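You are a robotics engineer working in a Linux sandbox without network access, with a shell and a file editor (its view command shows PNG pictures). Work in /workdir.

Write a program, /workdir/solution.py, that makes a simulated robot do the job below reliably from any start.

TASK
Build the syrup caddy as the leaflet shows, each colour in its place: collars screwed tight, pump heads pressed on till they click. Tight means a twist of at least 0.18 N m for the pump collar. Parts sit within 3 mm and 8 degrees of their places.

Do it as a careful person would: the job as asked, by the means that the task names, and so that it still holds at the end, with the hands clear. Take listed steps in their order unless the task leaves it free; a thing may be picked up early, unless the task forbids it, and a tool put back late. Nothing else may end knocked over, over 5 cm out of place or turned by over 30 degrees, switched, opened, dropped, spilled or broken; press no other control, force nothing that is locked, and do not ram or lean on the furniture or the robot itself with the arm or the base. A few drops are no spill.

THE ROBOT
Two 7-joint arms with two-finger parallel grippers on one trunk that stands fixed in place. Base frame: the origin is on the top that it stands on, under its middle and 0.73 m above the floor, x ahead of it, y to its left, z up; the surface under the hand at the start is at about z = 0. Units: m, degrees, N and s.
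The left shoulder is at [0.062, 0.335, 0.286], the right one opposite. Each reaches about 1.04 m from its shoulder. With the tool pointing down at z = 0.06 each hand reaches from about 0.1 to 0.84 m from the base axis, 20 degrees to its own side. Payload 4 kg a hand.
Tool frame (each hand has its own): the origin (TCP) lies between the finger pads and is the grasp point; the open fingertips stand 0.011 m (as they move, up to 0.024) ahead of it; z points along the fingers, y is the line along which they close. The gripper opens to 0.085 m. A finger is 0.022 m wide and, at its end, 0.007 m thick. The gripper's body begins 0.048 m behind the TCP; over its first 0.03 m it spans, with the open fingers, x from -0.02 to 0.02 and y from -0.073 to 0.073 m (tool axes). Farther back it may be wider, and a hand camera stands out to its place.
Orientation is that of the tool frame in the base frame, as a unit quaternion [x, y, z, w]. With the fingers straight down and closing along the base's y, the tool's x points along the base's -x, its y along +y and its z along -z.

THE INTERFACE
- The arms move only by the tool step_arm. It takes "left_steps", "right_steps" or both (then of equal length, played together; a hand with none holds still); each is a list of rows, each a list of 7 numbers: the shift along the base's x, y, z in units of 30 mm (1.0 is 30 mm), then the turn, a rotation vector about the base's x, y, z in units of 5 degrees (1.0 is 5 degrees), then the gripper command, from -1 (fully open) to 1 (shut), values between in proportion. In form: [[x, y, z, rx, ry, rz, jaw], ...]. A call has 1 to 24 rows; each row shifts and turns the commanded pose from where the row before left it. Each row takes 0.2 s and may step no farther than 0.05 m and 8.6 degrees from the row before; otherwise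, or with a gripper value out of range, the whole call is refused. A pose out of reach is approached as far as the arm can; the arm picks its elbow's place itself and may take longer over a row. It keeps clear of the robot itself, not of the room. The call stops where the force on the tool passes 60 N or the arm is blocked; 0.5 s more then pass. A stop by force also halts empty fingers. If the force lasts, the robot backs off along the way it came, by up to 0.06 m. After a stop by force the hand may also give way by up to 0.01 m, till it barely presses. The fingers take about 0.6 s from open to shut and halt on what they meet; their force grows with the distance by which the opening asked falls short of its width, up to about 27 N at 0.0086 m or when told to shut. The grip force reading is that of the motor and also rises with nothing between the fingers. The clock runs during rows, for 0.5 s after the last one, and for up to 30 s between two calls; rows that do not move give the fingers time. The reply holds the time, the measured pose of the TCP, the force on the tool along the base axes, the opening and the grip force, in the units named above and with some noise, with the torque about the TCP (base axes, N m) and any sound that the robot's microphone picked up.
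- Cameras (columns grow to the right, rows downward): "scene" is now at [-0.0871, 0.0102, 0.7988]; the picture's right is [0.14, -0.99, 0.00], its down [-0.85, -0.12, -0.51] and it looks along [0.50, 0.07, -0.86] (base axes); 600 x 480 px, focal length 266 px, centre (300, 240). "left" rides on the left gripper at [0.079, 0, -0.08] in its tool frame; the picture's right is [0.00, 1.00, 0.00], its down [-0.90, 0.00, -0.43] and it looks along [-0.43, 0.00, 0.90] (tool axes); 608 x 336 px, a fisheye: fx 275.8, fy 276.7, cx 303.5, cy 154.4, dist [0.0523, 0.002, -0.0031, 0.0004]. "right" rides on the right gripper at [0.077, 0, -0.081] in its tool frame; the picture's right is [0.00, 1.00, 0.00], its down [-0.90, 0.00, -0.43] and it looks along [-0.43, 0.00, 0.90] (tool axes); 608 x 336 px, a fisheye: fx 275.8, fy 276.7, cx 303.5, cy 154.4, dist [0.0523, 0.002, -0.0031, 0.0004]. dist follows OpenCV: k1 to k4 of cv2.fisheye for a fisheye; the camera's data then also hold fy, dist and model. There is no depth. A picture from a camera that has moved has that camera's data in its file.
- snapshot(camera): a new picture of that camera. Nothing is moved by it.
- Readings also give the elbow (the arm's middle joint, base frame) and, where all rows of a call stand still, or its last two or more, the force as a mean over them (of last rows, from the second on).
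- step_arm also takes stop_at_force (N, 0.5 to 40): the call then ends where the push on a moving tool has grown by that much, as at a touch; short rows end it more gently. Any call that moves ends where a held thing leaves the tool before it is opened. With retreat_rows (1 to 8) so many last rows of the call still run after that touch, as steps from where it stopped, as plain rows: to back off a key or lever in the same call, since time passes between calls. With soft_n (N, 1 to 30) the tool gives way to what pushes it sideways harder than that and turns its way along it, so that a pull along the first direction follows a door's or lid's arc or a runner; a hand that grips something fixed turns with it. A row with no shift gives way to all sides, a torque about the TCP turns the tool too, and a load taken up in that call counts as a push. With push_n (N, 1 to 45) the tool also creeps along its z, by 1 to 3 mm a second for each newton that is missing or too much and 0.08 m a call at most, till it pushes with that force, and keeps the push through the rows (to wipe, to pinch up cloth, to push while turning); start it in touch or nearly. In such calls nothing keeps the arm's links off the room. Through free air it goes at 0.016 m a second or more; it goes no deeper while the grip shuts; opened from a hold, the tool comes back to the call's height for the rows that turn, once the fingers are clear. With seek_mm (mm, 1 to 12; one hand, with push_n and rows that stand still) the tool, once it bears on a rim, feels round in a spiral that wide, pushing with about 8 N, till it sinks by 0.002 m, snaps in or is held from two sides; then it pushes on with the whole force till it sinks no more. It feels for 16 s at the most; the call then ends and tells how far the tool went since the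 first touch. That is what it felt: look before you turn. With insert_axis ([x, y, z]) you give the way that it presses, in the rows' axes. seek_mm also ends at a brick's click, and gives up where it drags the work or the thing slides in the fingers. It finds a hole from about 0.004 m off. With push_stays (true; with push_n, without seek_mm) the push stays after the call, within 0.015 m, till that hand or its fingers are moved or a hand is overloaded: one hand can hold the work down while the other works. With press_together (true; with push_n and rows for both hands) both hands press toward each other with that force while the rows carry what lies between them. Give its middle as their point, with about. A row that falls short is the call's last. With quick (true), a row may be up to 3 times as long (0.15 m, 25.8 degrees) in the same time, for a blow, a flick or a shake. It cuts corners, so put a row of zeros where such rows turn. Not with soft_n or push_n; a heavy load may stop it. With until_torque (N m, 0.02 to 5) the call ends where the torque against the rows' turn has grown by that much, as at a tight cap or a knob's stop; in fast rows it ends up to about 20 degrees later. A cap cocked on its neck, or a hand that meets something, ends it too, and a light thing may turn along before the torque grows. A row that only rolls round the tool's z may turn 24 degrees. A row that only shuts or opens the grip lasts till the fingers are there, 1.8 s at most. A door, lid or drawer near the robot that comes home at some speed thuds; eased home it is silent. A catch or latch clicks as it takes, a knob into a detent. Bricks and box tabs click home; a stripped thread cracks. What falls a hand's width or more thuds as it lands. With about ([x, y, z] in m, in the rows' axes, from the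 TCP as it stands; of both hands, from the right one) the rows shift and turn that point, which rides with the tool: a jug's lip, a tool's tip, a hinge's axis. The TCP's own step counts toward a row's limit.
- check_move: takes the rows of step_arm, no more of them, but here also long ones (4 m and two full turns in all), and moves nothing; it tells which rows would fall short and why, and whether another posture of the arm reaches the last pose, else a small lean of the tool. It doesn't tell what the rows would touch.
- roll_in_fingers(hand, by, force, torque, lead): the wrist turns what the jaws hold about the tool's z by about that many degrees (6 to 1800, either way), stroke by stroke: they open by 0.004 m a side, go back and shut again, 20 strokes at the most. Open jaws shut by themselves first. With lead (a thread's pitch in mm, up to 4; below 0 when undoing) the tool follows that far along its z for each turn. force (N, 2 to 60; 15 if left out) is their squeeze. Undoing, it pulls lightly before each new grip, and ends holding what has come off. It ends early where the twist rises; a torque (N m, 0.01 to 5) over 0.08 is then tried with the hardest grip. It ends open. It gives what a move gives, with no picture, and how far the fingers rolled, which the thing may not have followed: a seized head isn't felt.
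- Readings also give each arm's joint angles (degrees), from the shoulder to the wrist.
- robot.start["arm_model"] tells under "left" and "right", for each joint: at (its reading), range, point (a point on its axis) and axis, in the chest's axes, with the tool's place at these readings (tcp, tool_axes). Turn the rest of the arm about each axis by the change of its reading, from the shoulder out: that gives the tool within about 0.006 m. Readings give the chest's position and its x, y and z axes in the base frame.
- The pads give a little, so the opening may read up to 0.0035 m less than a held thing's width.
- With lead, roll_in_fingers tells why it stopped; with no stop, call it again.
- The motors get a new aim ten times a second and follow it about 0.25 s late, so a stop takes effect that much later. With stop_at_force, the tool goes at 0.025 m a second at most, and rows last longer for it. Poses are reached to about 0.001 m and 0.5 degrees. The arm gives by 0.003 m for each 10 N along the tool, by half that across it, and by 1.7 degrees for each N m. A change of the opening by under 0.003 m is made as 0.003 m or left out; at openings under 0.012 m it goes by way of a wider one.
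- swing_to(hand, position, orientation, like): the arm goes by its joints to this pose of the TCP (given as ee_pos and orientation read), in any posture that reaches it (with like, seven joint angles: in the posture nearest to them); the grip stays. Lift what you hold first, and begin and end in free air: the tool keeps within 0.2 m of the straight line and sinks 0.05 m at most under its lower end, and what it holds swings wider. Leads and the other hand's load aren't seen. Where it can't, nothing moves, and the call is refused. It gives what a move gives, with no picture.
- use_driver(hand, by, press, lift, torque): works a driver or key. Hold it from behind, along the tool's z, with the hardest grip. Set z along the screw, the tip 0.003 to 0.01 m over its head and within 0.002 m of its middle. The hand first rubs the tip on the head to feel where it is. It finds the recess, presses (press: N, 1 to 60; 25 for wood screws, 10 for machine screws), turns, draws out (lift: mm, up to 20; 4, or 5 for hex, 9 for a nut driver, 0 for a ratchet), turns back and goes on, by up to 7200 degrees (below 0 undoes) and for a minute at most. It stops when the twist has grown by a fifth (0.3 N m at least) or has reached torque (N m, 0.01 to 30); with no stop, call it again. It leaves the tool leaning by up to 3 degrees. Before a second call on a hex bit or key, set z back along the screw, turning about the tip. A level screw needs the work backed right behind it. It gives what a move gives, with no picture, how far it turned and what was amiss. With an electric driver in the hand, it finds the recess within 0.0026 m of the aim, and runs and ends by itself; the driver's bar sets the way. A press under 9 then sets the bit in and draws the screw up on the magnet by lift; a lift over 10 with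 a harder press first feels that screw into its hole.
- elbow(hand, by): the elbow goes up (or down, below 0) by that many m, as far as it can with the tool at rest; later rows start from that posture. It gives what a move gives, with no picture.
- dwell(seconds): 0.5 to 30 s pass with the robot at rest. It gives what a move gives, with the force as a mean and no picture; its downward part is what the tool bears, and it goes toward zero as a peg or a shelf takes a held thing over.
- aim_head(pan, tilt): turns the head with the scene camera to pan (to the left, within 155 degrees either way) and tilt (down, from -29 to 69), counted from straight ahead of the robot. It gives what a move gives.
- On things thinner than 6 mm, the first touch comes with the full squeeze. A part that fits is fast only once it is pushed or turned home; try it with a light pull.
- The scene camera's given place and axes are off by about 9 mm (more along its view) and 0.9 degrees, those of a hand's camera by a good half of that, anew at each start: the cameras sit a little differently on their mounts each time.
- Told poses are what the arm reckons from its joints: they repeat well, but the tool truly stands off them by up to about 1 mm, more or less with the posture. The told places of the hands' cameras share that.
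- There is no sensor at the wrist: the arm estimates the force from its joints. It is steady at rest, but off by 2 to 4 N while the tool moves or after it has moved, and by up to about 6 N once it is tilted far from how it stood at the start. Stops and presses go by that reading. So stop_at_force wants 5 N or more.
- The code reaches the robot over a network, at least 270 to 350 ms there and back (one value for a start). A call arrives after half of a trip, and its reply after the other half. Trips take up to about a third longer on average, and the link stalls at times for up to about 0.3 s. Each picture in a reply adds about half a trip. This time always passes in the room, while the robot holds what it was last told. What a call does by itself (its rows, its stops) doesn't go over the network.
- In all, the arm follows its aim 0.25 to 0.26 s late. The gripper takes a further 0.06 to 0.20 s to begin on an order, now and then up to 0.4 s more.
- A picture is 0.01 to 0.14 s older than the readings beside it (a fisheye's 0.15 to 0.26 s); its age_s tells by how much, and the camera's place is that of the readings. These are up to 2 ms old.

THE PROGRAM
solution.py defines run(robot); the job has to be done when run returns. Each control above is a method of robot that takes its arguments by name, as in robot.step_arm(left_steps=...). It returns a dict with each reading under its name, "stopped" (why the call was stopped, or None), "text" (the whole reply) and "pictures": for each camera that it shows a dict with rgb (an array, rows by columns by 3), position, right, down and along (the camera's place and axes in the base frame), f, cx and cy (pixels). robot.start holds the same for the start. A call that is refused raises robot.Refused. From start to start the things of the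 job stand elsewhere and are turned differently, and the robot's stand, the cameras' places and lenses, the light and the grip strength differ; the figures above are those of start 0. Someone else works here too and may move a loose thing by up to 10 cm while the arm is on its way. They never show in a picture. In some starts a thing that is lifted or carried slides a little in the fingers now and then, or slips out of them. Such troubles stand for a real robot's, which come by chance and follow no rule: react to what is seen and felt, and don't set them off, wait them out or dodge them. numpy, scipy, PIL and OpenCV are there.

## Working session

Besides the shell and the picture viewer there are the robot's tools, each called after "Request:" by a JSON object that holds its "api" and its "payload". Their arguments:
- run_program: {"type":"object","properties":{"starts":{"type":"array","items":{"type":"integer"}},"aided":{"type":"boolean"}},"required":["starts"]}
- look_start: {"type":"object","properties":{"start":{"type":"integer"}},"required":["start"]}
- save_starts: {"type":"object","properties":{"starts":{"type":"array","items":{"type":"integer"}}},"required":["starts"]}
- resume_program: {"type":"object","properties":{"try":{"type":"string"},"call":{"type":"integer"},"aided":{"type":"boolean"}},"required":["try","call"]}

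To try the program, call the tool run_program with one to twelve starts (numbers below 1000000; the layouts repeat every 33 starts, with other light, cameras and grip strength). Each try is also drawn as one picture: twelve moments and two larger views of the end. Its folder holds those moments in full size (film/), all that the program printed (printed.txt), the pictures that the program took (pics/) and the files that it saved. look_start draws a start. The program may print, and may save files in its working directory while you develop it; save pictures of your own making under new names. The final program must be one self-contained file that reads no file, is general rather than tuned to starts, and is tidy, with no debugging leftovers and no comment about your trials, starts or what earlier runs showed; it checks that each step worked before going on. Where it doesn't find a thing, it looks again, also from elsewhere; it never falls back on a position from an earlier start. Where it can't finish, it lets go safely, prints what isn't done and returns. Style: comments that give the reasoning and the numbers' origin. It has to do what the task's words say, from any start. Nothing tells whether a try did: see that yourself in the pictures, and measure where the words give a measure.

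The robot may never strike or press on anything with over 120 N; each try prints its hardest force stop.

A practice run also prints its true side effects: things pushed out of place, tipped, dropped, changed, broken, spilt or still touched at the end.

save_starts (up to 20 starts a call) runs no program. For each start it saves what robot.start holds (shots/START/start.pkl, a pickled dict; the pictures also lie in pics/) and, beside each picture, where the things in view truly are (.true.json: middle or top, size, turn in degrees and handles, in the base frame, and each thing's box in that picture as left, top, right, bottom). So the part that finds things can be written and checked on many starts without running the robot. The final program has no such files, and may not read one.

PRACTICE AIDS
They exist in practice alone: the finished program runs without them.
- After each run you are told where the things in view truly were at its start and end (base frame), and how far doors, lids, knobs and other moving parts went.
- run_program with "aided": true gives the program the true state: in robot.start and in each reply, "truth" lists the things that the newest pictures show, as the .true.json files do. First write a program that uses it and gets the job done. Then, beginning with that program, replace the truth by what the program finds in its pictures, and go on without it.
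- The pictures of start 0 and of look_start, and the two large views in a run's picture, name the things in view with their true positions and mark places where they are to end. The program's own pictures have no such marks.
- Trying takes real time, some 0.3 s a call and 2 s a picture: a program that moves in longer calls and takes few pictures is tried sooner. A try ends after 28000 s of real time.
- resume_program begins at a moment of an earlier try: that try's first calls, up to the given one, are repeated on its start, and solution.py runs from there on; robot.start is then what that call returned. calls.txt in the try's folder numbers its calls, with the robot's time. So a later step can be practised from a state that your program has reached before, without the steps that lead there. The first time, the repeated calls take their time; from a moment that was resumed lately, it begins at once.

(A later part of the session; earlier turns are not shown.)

Request:
{"api": "run_program", "payload": {"starts": [0,2,5,6,8,11,12,13,15,24,27,30], "aided": true}}

```text
start 0: the program ran to its end; ended at 92 s after 39 calls; force stops 0; side effects: none; picture: runs/009_start0/film.png
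truly, at the start (base frame, m): syrup caddy middle [0.337, 0.064, 0.023], turned -99.0 degrees; lime pump bottle middle [0.422, 0.333, 0.062], turned 111.0 degrees; syrup pump middle [0.255, -0.149, 0.078], turned -88.0 degrees; lime name plate middle [0.346, -0.265, 0.027], turned -88.0 degrees; mango pump bottle middle [0.35, 0.461, 0.062], turned 137.0 degrees; syrup pump middle [0.341, -0.146, 0.078], turned -88.0 degrees; mango name plate middle [0.432, -0.262, 0.027], turned -88.0 degrees; ginger pump bottle middle [0.333, 0.299, 0.062], turned -53.0 degrees; syrup pump middle [0.427, -0.143, 0.078], turned -88.0 degrees; ginger name plate middle [0.26, -0.268, 0.027], turned -88.0 degrees; pump collar middle [0.184, 0.306, 0.02], turned 113.0 degrees; pump head middle [0.486, -0.367, 0.012], turned -99.0 degrees; pump collar middle [0.454, -0.008, 0.011], turned -146.0 degrees; pump head middle [0.276, -0.359, 0.012], turned 76.0 degrees; pump collar middle [0.453, 0.127, 0.011], turned -112.0 degrees; pump head middle [0.343, -0.203, 0.021], turned -88.0 degrees
truly, at the end (base frame, m): syrup caddy middle [0.337, 0.064, 0.023], turned -99.0 degrees; lime pump bottle middle [0.422, 0.333, 0.062], turned 111.0 degrees; syrup pump middle [0.255, -0.149, 0.078], turned -88.0 degrees; lime name plate middle [0.346, -0.265, 0.027], turned -88.0 degrees; mango pump bottle middle [0.35, 0.461, 0.062], turned 137.0 degrees; syrup pump middle [0.341, -0.146, 0.078], turned -88.0 degrees; mango name plate middle [0.432, -0.262, 0.027], turned -88.0 degrees; ginger pump bottle middle [0.333, 0.299, 0.062], turned -53.0 degrees; syrup pump middle [0.427, -0.143, 0.078], turned -88.0 degrees; ginger name plate middle [0.26, -0.268, 0.027], turned -88.0 degrees;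 pump collar middle [0.184, 0.306, 0.02], turned 113.0 degrees; pump head middle [0.486, -0.367, 0.012], turned -99.0 degrees; pump collar middle [0.454, -0.008, 0.011], turned -146.0 degrees; pump head middle [0.276, -0.359, 0.012], turned 76.0 degrees; pump collar middle [0.453, 0.127, 0.011], turned -112.0 degrees; pump head middle [0.343, -0.203, 0.021], turned -88.0 degrees

start 2: the program ran to its end; ended at 92 s after 39 calls; force stops 0; side effects: none; picture: runs/009_start2/film.png
truly, at the start (base frame, m): syrup caddy middle [0.38, -0.05, 0.023], turned -90.0 degrees; lime pump bottle middle [0.389, 0.392, 0.053], turned -154.0 degrees; syrup pump middle [0.298, -0.261, 0.078], turned -86.0 degrees; lime name plate middle [0.392, -0.374, 0.027], turned -86.0 degrees; mango pump bottle middle [0.619, 0.272, 0.053], turned -91.0 degrees; syrup pump middle [0.384, -0.255, 0.078], turned -86.0 degrees; mango name plate middle [0.478, -0.368, 0.027], turned -86.0 degrees; ginger pump bottle middle [0.486, 0.076, 0.053], turned -13.0 degrees; syrup pump middle [0.47, -0.249, 0.078], turned -86.0 degrees; ginger name plate middle [0.307, -0.38, 0.027], turned -86.0 degrees; pump collar middle [0.269, 0.04, 0.011], turned 62.0 degrees; pump head middle [0.265, -0.449, 0.012], turned -174.0 degrees; pump collar middle [0.366, 0.144, 0.02], turned -149.0 degrees; pump head middle [0.562, -0.349, 0.012], turned 170.0 degrees; pump collar middle [0.42, 0.307, 0.02], turned 16.0 degrees; pump head middle [0.387, -0.312, 0.021], turned -86.0 degrees
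truly, at the end (base frame, m): syrup caddy middle [0.38, -0.05, 0.023], turned -90.0 degrees; lime pump bottle middle [0.389, 0.392, 0.053], turned -154.0 degrees; syrup pump middle [0.298, -0.261, 0.078], turned -86.0 degrees; lime name plate middle [0.392, -0.374, 0.027], turned -86.0 degrees; mango pump bottle middle [0.619, 0.272, 0.053], turned -91.0 degrees; syrup pump middle [0.384, -0.255, 0.078], turned -86.0 degrees; mango name plate middle [0.478, -0.368, 0.027], turned -86.0 degrees; ginger pump bottle middle [0.486, 0.076, 0.053], turned -13.0 degrees; syrup pump middle [0.47, -0.249, 0.078], turned -86.0 degrees; ginger name plate middle [0.307, -0.38, 0.027], turned -86.0 degrees; pump collar middle [0.269, 0.04, 0.011], turned 62.0 degrees; pump head middle [0.265, -0.449, 0.012], turned -174.0 degrees; pump collar middle [0.366, 0.144, 0.02], turned -149.0 degrees; pump head middle [0.562, -0.349, 0.012], turned 170.0 degrees; pump collar middle [0.42, 0.307, 0.02], turned 16.0 degrees; pump head middle [0.387, -0.312, 0.021], turned -86.0 degrees

start 5: the program ran to its end; ended at 89 s after 39 calls; force stops 0; side effects: none; picture: runs/009_start5/film.png
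truly, at the start (base frame, m): syrup caddy middle [0.369, -0.009, 0.023], turned -90.0 degrees; lime pump bottle middle [0.215, 0.39, 0.053], turned 107.0 degrees; syrup pump middle [0.304, -0.215, 0.078], turned -90.0 degrees; lime name plate middle [0.39, -0.334, 0.027], turned -90.0 degrees; mango pump bottle middle [0.416, 0.418, 0.058], turned -49.0 degrees; syrup pump middle [0.39, -0.215, 0.078], turned -90.0 degrees; mango name plate middle [0.476, -0.334, 0.027], turned -90.0 degrees; ginger pump bottle middle [0.354, 0.215, 0.062], turned 67.0 degrees; syrup pump middle [0.476, -0.215, 0.078], turned -90.0 degrees; ginger name plate middle [0.304, -0.334, 0.027], turned -90.0 degrees; pump collar middle [0.254, 0.274, 0.018], turned 153.0 degrees; pump head middle [0.572, -0.294, 0.012], turned -32.0 degrees; pump collar middle [0.483, 0.114, 0.011], turned 110.0 degrees; pump head middle [0.101, -0.184, 0.012], turned 45.0 degrees; pump collar middle [0.433, 0.179, 0.016], turned -106.0 degrees; pump head middle [0.389, -0.272, 0.021], turned -90.0 degrees
truly, at the end (base frame, m): syrup caddy middle [0.369, -0.009, 0.023], turned -90.0 degrees; lime pump bottle middle [0.215, 0.39, 0.053], turned 107.0 degrees; syrup pump middle [0.304, -0.215, 0.078], turned -90.0 degrees; lime name plate middle [0.39, -0.334, 0.027], turned -90.0 degrees; mango pump bottle middle [0.416, 0.418, 0.058], turned -49.0 degrees; syrup pump middle [0.39, -0.215, 0.078], turned -90.0 degrees; mango name plate middle [0.476, -0.334, 0.027], turned -90.0 degrees; ginger pump bottle middle [0.354, 0.215, 0.062], turned 67.0 degrees; syrup pump middle [0.476, -0.215, 0.078], turned -90.0 degrees; ginger name plate middle [0.304, -0.334, 0.027], turned -90.0 degrees; pump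 collar middle [0.254, 0.274, 0.018], turned 153.0 degrees; pump head middle [0.572, -0.294, 0.012], turned -32.0 degrees; pump collar middle [0.483, 0.114, 0.011], turned 110.0 degrees; pump head middle [0.101, -0.184, 0.012], turned 45.0 degrees; pump collar middle [0.433, 0.179, 0.016], turned -106.0 degrees; pump head middle [0.389, -0.272, 0.021], turned -90.0 degrees

start 6: the program ran to its end; ended at 91 s after 39 calls; force stops 0; side effects: none; picture: runs/009_start6/film.png
truly, at the start (base frame, m): syrup caddy middle [0.372, 0.006, 0.023], turned -98.0 degrees; lime pump bottle middle [0.601, 0.283, 0.053], turned -12.0 degrees; syrup pump middle [0.304, -0.215, 0.078], turned -90.0 degrees; lime name plate middle [0.39, -0.334, 0.027], turned -90.0 degrees; mango pump bottle middle [0.474, 0.285, 0.062], turned 113.0 degrees; syrup pump middle [0.39, -0.215, 0.078], turned -90.0 degrees; mango name plate middle [0.476, -0.334, 0.027], turned -90.0 degrees; ginger pump bottle middle [0.457, 0.442, 0.026], turned 90.0 degrees; syrup pump middle [0.476, -0.215, 0.078], turned -90.0 degrees; ginger name plate middle [0.304, -0.334, 0.027], turned -90.0 degrees; pump collar middle [0.195, -0.031, 0.011], turned -116.0 degrees; pump head middle [0.392, -0.418, 0.012], turned -27.0 degrees; pump collar middle [0.509, 0.208, 0.02], turned -104.0 degrees; pump head middle [0.588, -0.351, 0.012], turned 148.0 degrees; pump collar middle [0.175, 0.309, 0.011], turned -97.0 degrees; pump head middle [0.389, -0.272, 0.021], turned -90.0 degrees
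truly, at the end (base frame, m): syrup caddy middle [0.372, 0.006, 0.023], turned -98.0 degrees; lime pump bottle middle [0.601, 0.283, 0.053], turned -12.0 degrees; syrup pump middle [0.304, -0.215, 0.078], turned -90.0 degrees; lime name plate middle [0.39, -0.334, 0.027], turned -90.0 degrees; mango pump bottle middle [0.474, 0.285, 0.062], turned 113.0 degrees; syrup pump middle [0.39, -0.215, 0.078], turned -90.0 degrees; mango name plate middle [0.476, -0.334, 0.027], turned -90.0 degrees; ginger pump bottle middle [0.457, 0.442, 0.026], turned 90.0 degrees; syrup pump middle [0.476, -0.215, 0.078], turned -90.0 degrees; ginger name plate middle [0.304, -0.334, 0.027], turned -90.0 degrees; pump collar middle [0.195, -0.031, 0.011], turned -116.0 degrees; pump head middle [0.392, -0.418, 0.012], turned -27.0 degrees; pump collar middle [0.509, 0.208, 0.02], turned -104.0 degrees; pump head middle [0.588, -0.351, 0.012], turned 148.0 degrees; pump collar middle [0.175, 0.309, 0.011], turned -97.0 degrees; pump head middle [0.389, -0.272, 0.021], turned -90.0 degrees

start 8: the program ran to its end; ended at 86 s after 39 calls; force stops 0; side effects: none; picture: runs/009_start8/film.png
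truly, at the start (base frame, m): syrup caddy middle [0.32, 0.059, 0.023], turned -88.0 degrees; lime pump bottle middle [0.542, 0.378, 0.053], turned -113.0 degrees; syrup pump middle [0.264, -0.149, 0.078], turned -90.0 degrees; lime name plate middle [0.349, -0.269, 0.027], turned -90.0 degrees; mango pump bottle middle [0.364, 0.388, 0.062], turned -151.0 degrees; syrup pump middle [0.35, -0.15, 0.078], turned -90.0 degrees; mango name plate middle [0.435, -0.269, 0.027], turned -90.0 degrees; ginger pump bottle middle [0.324, 0.493, 0.057], turned 101.0 degrees; syrup pump middle [0.436, -0.15, 0.078], turned -90.0 degrees; ginger name plate middle [0.263, -0.268, 0.027], turned -90.0 degrees; pump collar middle [0.217, 0.286, 0.02], turned -140.0 degrees; pump head middle [0.434, 0.009, 0.012], turned -95.0 degrees; pump collar middle [0.212, 0.463, 0.017], turned -37.0 degrees; pump head middle [0.233, -0.35, 0.012], turned 119.0 degrees; pump collar middle [0.376, 0.3, 0.02], turned 103.0 degrees; pump head middle [0.349, -0.207, 0.021], turned -90.0 degrees
truly, at the end (base frame, m): syrup caddy middle [0.32, 0.059, 0.023], turned -88.0 degrees; lime pump bottle middle [0.542, 0.378, 0.053], turned -113.0 degrees; syrup pump middle [0.264, -0.149, 0.078], turned -90.0 degrees; lime name plate middle [0.349, -0.269, 0.027], turned -90.0 degrees; mango pump bottle middle [0.364, 0.388, 0.062], turned -151.0 degrees; syrup pump middle [0.35, -0.15, 0.078], turned -90.0 degrees; mango name plate middle [0.435, -0.269, 0.027], turned -90.0 degrees; ginger pump bottle middle [0.324, 0.493, 0.057], turned 101.0 degrees; syrup pump middle [0.436, -0.15, 0.078], turned -90.0 degrees; ginger name plate middle [0.263, -0.268, 0.027], turned -90.0 degrees; pump collar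 middle [0.217, 0.286, 0.02], turned -140.0 degrees; pump head middle [0.434, 0.009, 0.012], turned -95.0 degrees; pump collar middle [0.212, 0.463, 0.017], turned -37.0 degrees; pump head middle [0.233, -0.35, 0.012], turned 119.0 degrees; pump collar middle [0.376, 0.3, 0.02], turned 103.0 degrees; pump head middle [0.349, -0.207, 0.021], turned -90.0 degrees

start 11: the program ran to its end; ended at 85 s after 39 calls; force stops 0; side effects: none; picture: runs/009_start11/film.png
truly, at the start (base frame, m): syrup caddy middle [0.324, 0.039, 0.023], turned -92.0 degrees; lime pump bottle middle [0.206, 0.496, 0.026], turned 145.0 degrees; syrup pump middle [0.254, -0.165, 0.078], turned -90.0 degrees; lime name plate middle [0.34, -0.284, 0.027], turned -90.0 degrees; mango pump bottle middle [0.508, 0.448, 0.026], turned 22.0 degrees; syrup pump middle [0.34, -0.165, 0.078], turned -90.0 degrees; mango name plate middle [0.426, -0.284, 0.027], turned -90.0 degrees; ginger pump bottle middle [0.15, 0.453, 0.057], turned 87.0 degrees; syrup pump middle [0.426, -0.165, 0.078], turned -90.0 degrees; ginger name plate middle [0.254, -0.284, 0.027], turned -90.0 degrees; pump collar middle [0.264, 0.23, 0.015], turned 120.0 degrees; pump head middle [0.423, -0.032, 0.012], turned -156.0 degrees; pump collar middle [0.347, 0.24, 0.016], turned 69.0 degrees; pump head middle [0.192, -0.108, 0.012], turned 171.0 degrees; pump collar middle [0.426, 0.151, 0.011], turned -26.0 degrees; pump head middle [0.339, -0.222, 0.021], turned -90.0 degrees
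truly, at the end (base frame, m): syrup caddy middle [0.324, 0.039, 0.023], turned -92.0 degrees; lime pump bottle middle [0.206, 0.496, 0.026], turned 145.0 degrees; syrup pump middle [0.254, -0.165, 0.078], turned -90.0 degrees; lime name plate middle [0.34, -0.284, 0.027], turned -90.0 degrees; mango pump bottle middle [0.508, 0.448, 0.026], turned 22.0 degrees; syrup pump middle [0.34, -0.165, 0.078], turned -90.0 degrees; mango name plate middle [0.426, -0.284, 0.027], turned -90.0 degrees; ginger pump bottle middle [0.15, 0.453, 0.057], turned 87.0 degrees; syrup pump middle [0.426, -0.165, 0.078], turned -90.0 degrees; ginger name plate middle [0.254, -0.284, 0.027], turned -90.0 degrees; pump collar middle [0.264, 0.23, 0.015], turned 120.0 degrees; pump head middle [0.423, -0.032, 0.012], turned -156.0 degrees; pump collar middle [0.347, 0.24, 0.016], turned 69.0 degrees; pump head middle [0.192, -0.108, 0.012], turned 171.0 degrees; pump collar middle [0.426, 0.151, 0.011], turned -26.0 degrees; pump head middle [0.339, -0.222, 0.021], turned -90.0 degrees

start 12: the program ran to its end; ended at 84 s after 39 calls; force stops 0; side effects: none; picture: runs/009_start12/film.png
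truly, at the start (base frame, m): syrup caddy middle [0.395, -0.012, 0.023], turned -88.0 degrees; lime pump bottle middle [0.198, 0.342, 0.053], turned -57.0 degrees; syrup pump middle [0.304, -0.215, 0.078], turned -90.0 degrees; lime name plate middle [0.39, -0.334, 0.027], turned -90.0 degrees; mango pump bottle middle [0.484, 0.323, 0.062], turned -36.0 degrees; syrup pump middle [0.39, -0.215, 0.078], turned -90.0 degrees; mango name plate middle [0.476, -0.334, 0.027], turned -90.0 degrees; ginger pump bottle middle [0.417, 0.206, 0.062], turned 0.0 degrees; syrup pump middle [0.476, -0.215, 0.078], turned -90.0 degrees; ginger name plate middle [0.304, -0.334, 0.027], turned -90.0 degrees; pump collar middle [0.202, 0.148, 0.011], turned 124.0 degrees; pump head middle [0.343, -0.408, 0.012], turned 47.0 degrees; pump collar middle [0.501, 0.182, 0.017], turned 138.0 degrees; pump head middle [0.196, -0.321, 0.012], turned -15.0 degrees; pump collar middle [0.615, 0.345, 0.011], turned -117.0 degrees; pump head middle [0.389, -0.272, 0.021], turned -90.0 degrees
truly, at the end (base frame, m): syrup caddy middle [0.395, -0.012, 0.023], turned -88.0 degrees; lime pump bottle middle [0.198, 0.342, 0.053], turned -57.0 degrees; syrup pump middle [0.304, -0.215, 0.078], turned -90.0 degrees; lime name plate middle [0.39, -0.334, 0.027], turned -90.0 degrees; mango pump bottle middle [0.484, 0.323, 0.062], turned -36.0 degrees; syrup pump middle [0.39, -0.215, 0.078], turned -90.0 degrees; mango name plate middle [0.476, -0.334, 0.027], turned -90.0 degrees; ginger pump bottle middle [0.417, 0.206, 0.062], turned 0.0 degrees; syrup pump middle [0.476, -0.215, 0.078], turned -90.0 degrees; ginger name plate middle [0.304, -0.334, 0.027], turned -90.0 degrees; pump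 collar middle [0.202, 0.148, 0.011], turned 124.0 degrees; pump head middle [0.343, -0.408, 0.012], turned 47.0 degrees; pump collar middle [0.501, 0.182, 0.017], turned 138.0 degrees; pump head middle [0.196, -0.321, 0.012], turned -15.0 degrees; pump collar middle [0.615, 0.345, 0.011], turned -117.0 degrees; pump head middle [0.389, -0.272, 0.021], turned -90.0 degrees

start 13: the program ran to its end; ended at 89 s after 39 calls; force stops 0; side effects: none; picture: runs/009_start13/film.png
truly, at the start (base frame, m): syrup caddy middle [0.373, -0.044, 0.023], turned -89.0 degrees; lime pump bottle middle [0.554, 0.211, 0.053], turned 96.0 degrees; syrup pump middle [0.312, -0.255, 0.078], turned -92.0 degrees; lime name plate middle [0.395, -0.377, 0.027], turned -92.0 degrees; mango pump bottle middle [0.467, 0.39, 0.053], turned -90.0 degrees; syrup pump middle [0.398, -0.258, 0.078], turned -92.0 degrees; mango name plate middle [0.481, -0.379, 0.027], turned -92.0 degrees; ginger pump bottle middle [0.592, 0.285, 0.026], turned -105.0 degrees; syrup pump middle [0.484, -0.26, 0.078], turned -92.0 degrees; ginger name plate middle [0.309, -0.374, 0.027], turned -92.0 degrees; pump collar middle [0.249, -0.006, 0.011], turned 58.0 degrees; pump head middle [0.188, -0.371, 0.012], turned -109.0 degrees; pump collar middle [0.373, 0.405, 0.011], turned -99.0 degrees; pump head middle [0.44, -0.409, 0.021], turned -29.0 degrees; pump collar middle [0.491, 0.059, 0.011], turned 125.0 degrees; pump head middle [0.396, -0.315, 0.021], turned -92.0 degrees
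truly, at the end (base frame, m): syrup caddy middle [0.373, -0.044, 0.023], turned -89.0 degrees; lime pump bottle middle [0.554, 0.211, 0.053], turned 96.0 degrees; syrup pump middle [0.312, -0.255, 0.078], turned -92.0 degrees; lime name plate middle [0.395, -0.377, 0.027], turned -92.0 degrees; mango pump bottle middle [0.467, 0.39, 0.053], turned -90.0 degrees; syrup pump middle [0.398, -0.258, 0.078], turned -92.0 degrees; mango name plate middle [0.481, -0.379, 0.027], turned -92.0 degrees; ginger pump bottle middle [0.592, 0.285, 0.026], turned -105.0 degrees; syrup pump middle [0.484, -0.26, 0.078], turned -92.0 degrees; ginger name plate middle [0.309, -0.374, 0.027], turned -92.0 degrees; pump collar middle [0.249, -0.006, 0.011], turned 58.0 degrees; pump head middle [0.188, -0.371, 0.012], turned -109.0 degrees; pump collar middle [0.373, 0.405, 0.011], turned -99.0 degrees; pump head middle [0.44, -0.409, 0.021], turned -29.0 degrees; pump collar middle [0.491, 0.059, 0.011], turned 125.0 degrees; pump head middle [0.396, -0.315, 0.021], turned -92.0 degrees

start 15: the program ran to its end; ended at 95 s after 39 calls; force stops 0; side effects: none; picture: runs/009_start15/film.png
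truly, at the start (base frame, m): syrup caddy middle [0.331, -0.04, 0.023], turned -87.0 degrees; lime pump bottle middle [0.381, 0.25, 0.062], turned 93.0 degrees; syrup pump middle [0.254, -0.265, 0.078], turned -90.0 degrees; lime name plate middle [0.34, -0.384, 0.027], turned -90.0 degrees; mango pump bottle middle [0.462, 0.38, 0.026], turned -116.0 degrees; syrup pump middle [0.34, -0.265, 0.078], turned -90.0 degrees; mango name plate middle [0.426, -0.384, 0.027], turned -90.0 degrees; ginger pump bottle middle [0.24, 0.384, 0.053], turned -143.0 degrees; syrup pump middle [0.426, -0.265, 0.078], turned -90.0 degrees; ginger name plate middle [0.254, -0.384, 0.027], turned -90.0 degrees; pump collar middle [0.153, 0.165, 0.011], turned 148.0 degrees; pump head middle [0.44, -0.159, 0.012], turned -13.0 degrees; pump collar middle [0.44, -0.091, 0.011], turned -72.0 degrees; pump head middle [0.587, -0.406, 0.012], turned 144.0 degrees; pump collar middle [0.432, 0.091, 0.011], turned -174.0 degrees; pump head middle [0.339, -0.322, 0.021], turned -90.0 degrees
truly, at the end (base frame, m): syrup caddy middle [0.331, -0.04, 0.023], turned -87.0 degrees; lime pump bottle middle [0.381, 0.25, 0.062], turned 93.0 degrees; syrup pump middle [0.254, -0.265, 0.078], turned -90.0 degrees; lime name plate middle [0.34, -0.384, 0.027], turned -90.0 degrees; mango pump bottle middle [0.462, 0.38, 0.026], turned -116.0 degrees; syrup pump middle [0.34, -0.265, 0.078], turned -90.0 degrees; mango name plate middle [0.426, -0.384, 0.027], turned -90.0 degrees; ginger pump bottle middle [0.24, 0.384, 0.053], turned -143.0 degrees; syrup pump middle [0.426, -0.265, 0.078], turned -90.0 degrees; ginger name plate middle [0.254, -0.384, 0.027], turned -90.0 degrees; pump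 collar middle [0.153, 0.165, 0.011], turned 148.0 degrees; pump head middle [0.44, -0.159, 0.012], turned -13.0 degrees; pump collar middle [0.44, -0.091, 0.011], turned -72.0 degrees; pump head middle [0.587, -0.406, 0.012], turned 144.0 degrees; pump collar middle [0.432, 0.091, 0.011], turned -174.0 degrees; pump head middle [0.339, -0.322, 0.021], turned -90.0 degrees

start 24: the program ran to its end; ended at 89 s after 39 calls; force stops 0; side effects: none; picture: runs/009_start24/film.png
truly, at the start (base frame, m): syrup caddy middle [0.33, -0.05, 0.023], turned -90.0 degrees; lime pump bottle middle [0.507, 0.243, 0.053], turned -127.0 degrees; syrup pump middle [0.254, -0.265, 0.078], turned -90.0 degrees; lime name plate middle [0.34, -0.384, 0.027], turned -90.0 degrees; mango pump bottle middle [0.446, 0.028, 0.053], turned 177.0 degrees; syrup pump middle [0.34, -0.265, 0.078], turned -90.0 degrees; mango name plate middle [0.426, -0.384, 0.027], turned -90.0 degrees; ginger pump bottle middle [0.148, 0.262, 0.057], turned 49.0 degrees; syrup pump middle [0.426, -0.265, 0.078], turned -90.0 degrees; ginger name plate middle [0.254, -0.384, 0.027], turned -90.0 degrees; pump collar middle [0.171, 0.154, 0.015], turned 173.0 degrees; pump head middle [0.097, -0.22, 0.012], turned 156.0 degrees; pump collar middle [0.307, 0.397, 0.011], turned 163.0 degrees; pump head middle [0.537, -0.36, 0.012], turned 85.0 degrees; pump collar middle [0.303, 0.131, 0.015], turned 46.0 degrees; pump head middle [0.339, -0.322, 0.021], turned -90.0 degrees
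truly, at the end (base frame, m): syrup caddy middle [0.33, -0.05, 0.023], turned -90.0 degrees; lime pump bottle middle [0.507, 0.243, 0.053], turned -127.0 degrees; syrup pump middle [0.254, -0.265, 0.078], turned -90.0 degrees; lime name plate middle [0.34, -0.384, 0.027], turned -90.0 degrees; mango pump bottle middle [0.446, 0.028, 0.053], turned 177.0 degrees; syrup pump middle [0.34, -0.265, 0.078], turned -90.0 degrees; mango name plate middle [0.426, -0.384, 0.027], turned -90.0 degrees; ginger pump bottle middle [0.148, 0.262, 0.057], turned 49.0 degrees; syrup pump middle [0.426, -0.265, 0.078], turned -90.0 degrees; ginger name plate middle [0.254, -0.384, 0.027], turned -90.0 degrees; pump collar middle [0.171, 0.154, 0.015], turned 173.0 degrees; pump head middle [0.097, -0.22, 0.012], turned 156.0 degrees; pump collar middle [0.307, 0.397, 0.011], turned 163.0 degrees; pump head middle [0.537, -0.36, 0.012], turned 85.0 degrees; pump collar middle [0.303, 0.131, 0.015], turned 46.0 degrees; pump head middle [0.339, -0.322, 0.021], turned -90.0 degrees

start 27: the program ran to its end; ended at 88 s after 39 calls; force stops 0; side effects: none; picture: runs/009_start27/film.png
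truly, at the start (base frame, m): syrup caddy middle [0.391, 0.007, 0.023], turned -116.0 degrees; lime pump bottle middle [0.468, 0.244, 0.062], turned 81.0 degrees; syrup pump middle [0.27, -0.204, 0.078], turned -91.0 degrees; lime name plate middle [0.355, -0.324, 0.027], turned -91.0 degrees; mango pump bottle middle [0.188, 0.333, 0.053], turned -6.0 degrees; syrup pump middle [0.356, -0.205, 0.078], turned -91.0 degrees; mango name plate middle [0.441, -0.325, 0.027], turned -91.0 degrees; ginger pump bottle middle [0.175, 0.429, 0.053], turned 52.0 degrees; syrup pump middle [0.442, -0.206, 0.078], turned -91.0 degrees; ginger name plate middle [0.269, -0.323, 0.027], turned -91.0 degrees; pump collar middle [0.202, -0.061, 0.011], turned -100.0 degrees; pump head middle [0.603, -0.342, 0.012], turned -179.0 degrees; pump collar middle [0.536, 0.247, 0.016], turned -176.0 degrees; pump head middle [0.294, -0.419, 0.012], turned 99.0 degrees; pump collar middle [0.503, 0.373, 0.02], turned -87.0 degrees; pump head middle [0.354, -0.262, 0.021], turned -91.0 degrees
truly, at the end (base frame, m): syrup caddy middle [0.391, 0.007, 0.023], turned -116.0 degrees; lime pump bottle middle [0.468, 0.244, 0.062], turned 81.0 degrees; syrup pump middle [0.27, -0.204, 0.078], turned -91.0 degrees; lime name plate middle [0.355, -0.324, 0.027], turned -91.0 degrees; mango pump bottle middle [0.188, 0.333, 0.053], turned -6.0 degrees; syrup pump middle [0.356, -0.205, 0.078], turned -91.0 degrees; mango name plate middle [0.441, -0.325, 0.027], turned -91.0 degrees; ginger pump bottle middle [0.175, 0.429, 0.053], turned 52.0 degrees; syrup pump middle [0.442, -0.206, 0.078], turned -91.0 degrees; ginger name plate middle [0.269, -0.323, 0.027], turned -91.0 degrees; pump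 collar middle [0.202, -0.061, 0.011], turned -100.0 degrees; pump head middle [0.603, -0.342, 0.012], turned -179.0 degrees; pump collar middle [0.536, 0.247, 0.016], turned -176.0 degrees; pump head middle [0.294, -0.419, 0.012], turned 99.0 degrees; pump collar middle [0.503, 0.373, 0.02], turned -87.0 degrees; pump head middle [0.354, -0.262, 0.021], turned -91.0 degrees

start 30: the program ran to its end; ended at 91 s after 39 calls; force stops 0; side effects: none; picture: runs/009_start30/film.png
truly, at the start (base frame, m): syrup caddy middle [0.34, -0.027, 0.023], turned -102.0 degrees; lime pump bottle middle [0.426, 0.211, 0.062], turned -22.0 degrees; syrup pump middle [0.257, -0.249, 0.078], turned -90.0 degrees; lime name plate middle [0.344, -0.367, 0.027], turned -90.0 degrees; mango pump bottle middle [0.625, 0.238, 0.053], turned 109.0 degrees; syrup pump middle [0.343, -0.248, 0.078], turned -90.0 degrees; mango name plate middle [0.43, -0.366, 0.027], turned -90.0 degrees; ginger pump bottle middle [0.192, 0.399, 0.053], turned -172.0 degrees; syrup pump middle [0.429, -0.247, 0.078], turned -90.0 degrees; ginger name plate middle [0.258, -0.368, 0.027], turned -90.0 degrees; pump collar middle [0.177, 0.215, 0.011], turned -148.0 degrees; pump head middle [0.502, -0.303, 0.01], turned 76.0 degrees; pump collar middle [0.299, 0.206, 0.02], turned -69.0 degrees; pump head middle [0.148, -0.41, 0.012], turned -62.0 degrees; pump collar middle [0.51, 0.327, 0.011], turned -103.0 degrees; pump head middle [0.342, -0.305, 0.021], turned -90.0 degrees
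truly, at the end (base frame, m): syrup caddy middle [0.34, -0.027, 0.023], turned -102.0 degrees; lime pump bottle middle [0.426, 0.211, 0.062], turned -22.0 degrees; syrup pump middle [0.257, -0.249, 0.078], turned -90.0 degrees; lime name plate middle [0.344, -0.367, 0.027], turned -90.0 degrees; mango pump bottle middle [0.625, 0.238, 0.053], turned 109.0 degrees; syrup pump middle [0.343, -0.248, 0.078], turned -90.0 degrees; mango name plate middle [0.43, -0.366, 0.027], turned -90.0 degrees; ginger pump bottle middle [0.192, 0.399, 0.053], turned -172.0 degrees; syrup pump middle [0.429, -0.247, 0.078], turned -90.0 degrees; ginger name plate middle [0.258, -0.368, 0.027], turned -90.0 degrees; pump collar middle [0.177, 0.215, 0.011], turned -148.0 degrees; pump head middle [0.502, -0.303, 0.01], turned 76.0 degrees; pump collar middle [0.299, 0.206, 0.02], turned -69.0 degrees; pump head middle [0.148, -0.41, 0.012], turned -62.0 degrees; pump collar middle [0.51, 0.327, 0.011], turned -103.0 degrees; pump head middle [0.342, -0.305, 0.021], turned -90.0 degrees
```

```bash
cd /workdir; ls runs; du -sh runs; df -h . | tail -1
```

```text
003_start1
004_start0
005_start0
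006_start0
007_start0
008_start1
008_start20
008_start29
008_start4
009_start0
009_start11
009_start12
009_start13
009_start15
009_start2
009_start24
009_start27
009_start30
009_start5
009_start6
009_start8
425M	runs
/dev/vda        252G  1.9G   80G   3% /
```

```bash
cd /workdir; ls; ls dev runs tmp; cat dev/base.py dev/kin.py
```

```text
dev
pics
runs
shots
solution.py
start0
tmp
dev:
base.py
cal.py
ex1.py
ex2.py
ex3.py
ex4.py
ex5.py
exlib.py
kin.py
quiet.py
viz.py

runs:
003_start1
004_start0
005_start0
006_start0
007_start0
008_start1
008_start20
008_start29
008_start4
009_start0
009_start11
009_start12
009_start13
009_start15
009_start2
009_start24
009_start27
009_start30
009_start5
009_start6
009_start8

tmp:
a.png
allt.pkl
cal0.pkl
tab.py
tab2.py
import numpy as np, cv2, pickle, os, time
from scipy.spatial.transform import Rotation as Rot
DOWN=np.diag([-1.,1.,-1.])
def rz(a): return Rot.from_euler('z',a,degrees=True).as_matrix()
def ry(a): return Rot.from_euler('y',a,degrees=True).as_matrix()
def rx(a): return Rot.from_euler('x',a,degrees=True).as_matrix()
def down(yaw=0,pitch=0): return rz(yaw)@ry(-pitch)@DOWN
class Bot:
    def __init__(s,robot):
        s.r=robot; s.last=robot.start; s.jaw={'left':-1,'right':-1}; s.shots=[]
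    def pose(s,h):
        return np.array(s.last[h+'_ee_pos']),Rot.from_quat(s.last[h+'_orientation']).as_matrix()
    def go(s,h,p=None,R=None,jaw=None,step=0.045,turn=8,**kw):
        p0,R0=s.pose(h)
        p=p0 if p is None else np.array(p,float); R=R0 if R is None else R
        if jaw is not None: s.jaw[h]=jaw
        rv=np.degrees(Rot.from_matrix(R@R0.T).as_rotvec())
        n=int(max(1,np.ceil(np.linalg.norm(p-p0)/step),np.ceil(np.linalg.norm(rv)/turn)))
        row=list((p-p0)/n/0.03)+list(rv/n/5)+[s.jaw[h]]
        row=[float(x) for x in row]
        while n>0:
            k=min(n,24); n-=k
            s.last=s.r.step_arm(**{h+'_steps':[row]*k},**kw)
            if s.last['stopped']: print('STOP',s.last['stopped']); break
        p1,R1=s.pose(h)
        print(h,'t',s.last['time'],'at',p1,'err',np.round((p1-p)*1000,1),round(np.degrees(Rot.from_matrix(R@R1.T).magnitude()),2),'F',s.last[h+'_contact_force'],'w',s.last[h+'_grip_width'],s.last[h+'_gripper_force'],'q',s.last[h+'_joint angles'],'pics',list(s.last.get('pictures',{})))
        return s.last
    def snap(s,c,tag=''):
        r=s.r.snapshot(camera=c)
        d=dict(r['pictures'][c]); d['cam']=c; d['tag']=tag; d['truth']=r.get('truth'); d['read']={k:v for k,v in s.last.items() if k not in('pictures','truth')}
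        s.shots.append(d); return d
    def save(s,name='shots.pkl'): pickle.dump(s.shots,open(name,'wb'))
def skew(v):
    return np.array([[0,-v[2],v[1]],[v[2],0,-v[0]],[-v[1],v[0],0.]])
def frame(R=np.eye(3),p=(0,0,0)):
    T=np.eye(4); T[:3,:3]=R; T[:3,3]=p; return T
class Chain:
    def __init__(s,start,h):
        m=start['arm_model'][h]; C=np.array(start['chest axes']).T; c=np.array(start['chest position'])
        s.at=np.radians(m['at']); s.lo,s.hi=np.radians(m['range']).T
        s.pt=np.array(m['point'])@C.T+c; a=np.array(m['axis'])@C.T; s.ax=a/np.linalg.norm(a,axis=1)[:,None]
        s.T0=frame(Rot.from_matrix(C@np.array(m['tool_axes']).T).as_matrix(),C@m['tcp']+c)
        s.K=[skew(a) for a in s.ax]
    def fk(s,q):
        q=np.atleast_2d(q); n=len(q); R=np.tile(np.eye(3),(n,1,1)); t=np.zeros((n,3)); P=np.zeros((n,7,3)); A=np.zeros((n,7,3))
        for i in range(7):
            P[:,i]=R@s.pt[i]+t; A[:,i]=R@s.ax[i]
            d=(q[:,i]-s.at[i])[:,None,None]
            R=R@(np.eye(3)+np.sin(d)*s.K[i]+(1-np.cos(d))*(s.K[i]@s.K[i]))
            t=P[:,i]-R@s.pt[i]
        T=np.tile(np.eye(4),(n,1,1)); T[:,:3,:3]=R@s.T0[:3,:3]; T[:,:3,3]=R@s.T0[:3,3]+t
        return T,P,A
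    def ik(s,T,q,iters=40,margin=np.radians(3),pull=0.2):
        T=np.broadcast_to(T,(len(q),4,4)); q=q.copy()
        for it in range(iters):
            F,P,A=s.fk(q)
            e=np.c_[T[:,:3,3]-F[:,:3,3],0.3*Rot.from_matrix(T[:,:3,:3]@F[:,:3,:3].transpose(0,2,1)).as_rotvec()]
            J=np.concatenate([np.cross(A,F[:,None,:3,3]-P),0.3*A],2).transpose(0,2,1)
            Ji=J.transpose(0,2,1)@np.linalg.inv(J@J.transpose(0,2,1)+1e-4*np.eye(6))
            g=np.zeros_like(q)
            if it<iters-6: g[:,2]=-pull*q[:,2]
            dq=g+(Ji@(e-(J@g[...,None])[...,0])[...,None])[...,0]
            dq*=np.minimum(1,0.5/np.abs(dq).max(1,keepdims=True).clip(1e-9))
            q=q+dq; q[:,6]=(q[:,6]+np.pi)%(2*np.pi)-np.pi; q[:,4]=(q[:,4]+np.pi)%(2*np.pi)-np.pi
            q[:,3]=q[:,3].clip(.1,2.7)
        ok=(np.linalg.norm(e,axis=1)<1e-3)&(q>s.lo+margin).all(1)&(q<s.hi-margin).all(1)
        return q,ok
def seed(ch,h,p):
    az=np.arctan2(p[1]-ch.pt[0][1],p[0]-ch.pt[0][0])
    return np.array([[az*ch.ax[0][2],0.4,0,1.7,0,1.0,0]])
def swing(b,h,p,R):
    ch=b.ch[h]; q,ok=ch.ik(frame(R,p),seed(ch,h,p)); t0=b.last['time']; w=time.time()
    q0=np.array(b.last[h+'_joint angles'])
    try:
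        b.last=b.r.swing_to(hand=h,position=[float(x) for x in p],orientation=[float(x) for x in Rot.from_matrix(R).as_quat()],like=[float(x) for x in np.degrees(q[0])])
    except b.r.Refused as e:
        print('REFUSED',e,ok,np.degrees(q).round()); return
    p1,R1=b.pose(h); q1=np.array(b.last[h+'_joint angles'])
    print('swing',h,ok,'dt',round(b.last['time']-t0,1),'real',round(time.time()-w,1),'maxdq',abs(q1-q0).max().round(),np.degrees(q[0]).round(),q1.round(),'err',((p1-p)*1000).round(1),round(np.degrees(Rot.from_matrix(R@R1.T).magnitude()),2),'fkerr',((ch.fk(np.radians(q1))[0][0,:3,3]-p1)*1000).round(1),b.last['stopped'])
def lookpose(target,dist,yaw,pitch):
    R=down(yaw,pitch); cam=np.array(target)-dist*(R@[-0.31,0,0.95]); return cam-R@[0.079,0,-0.08],R
```

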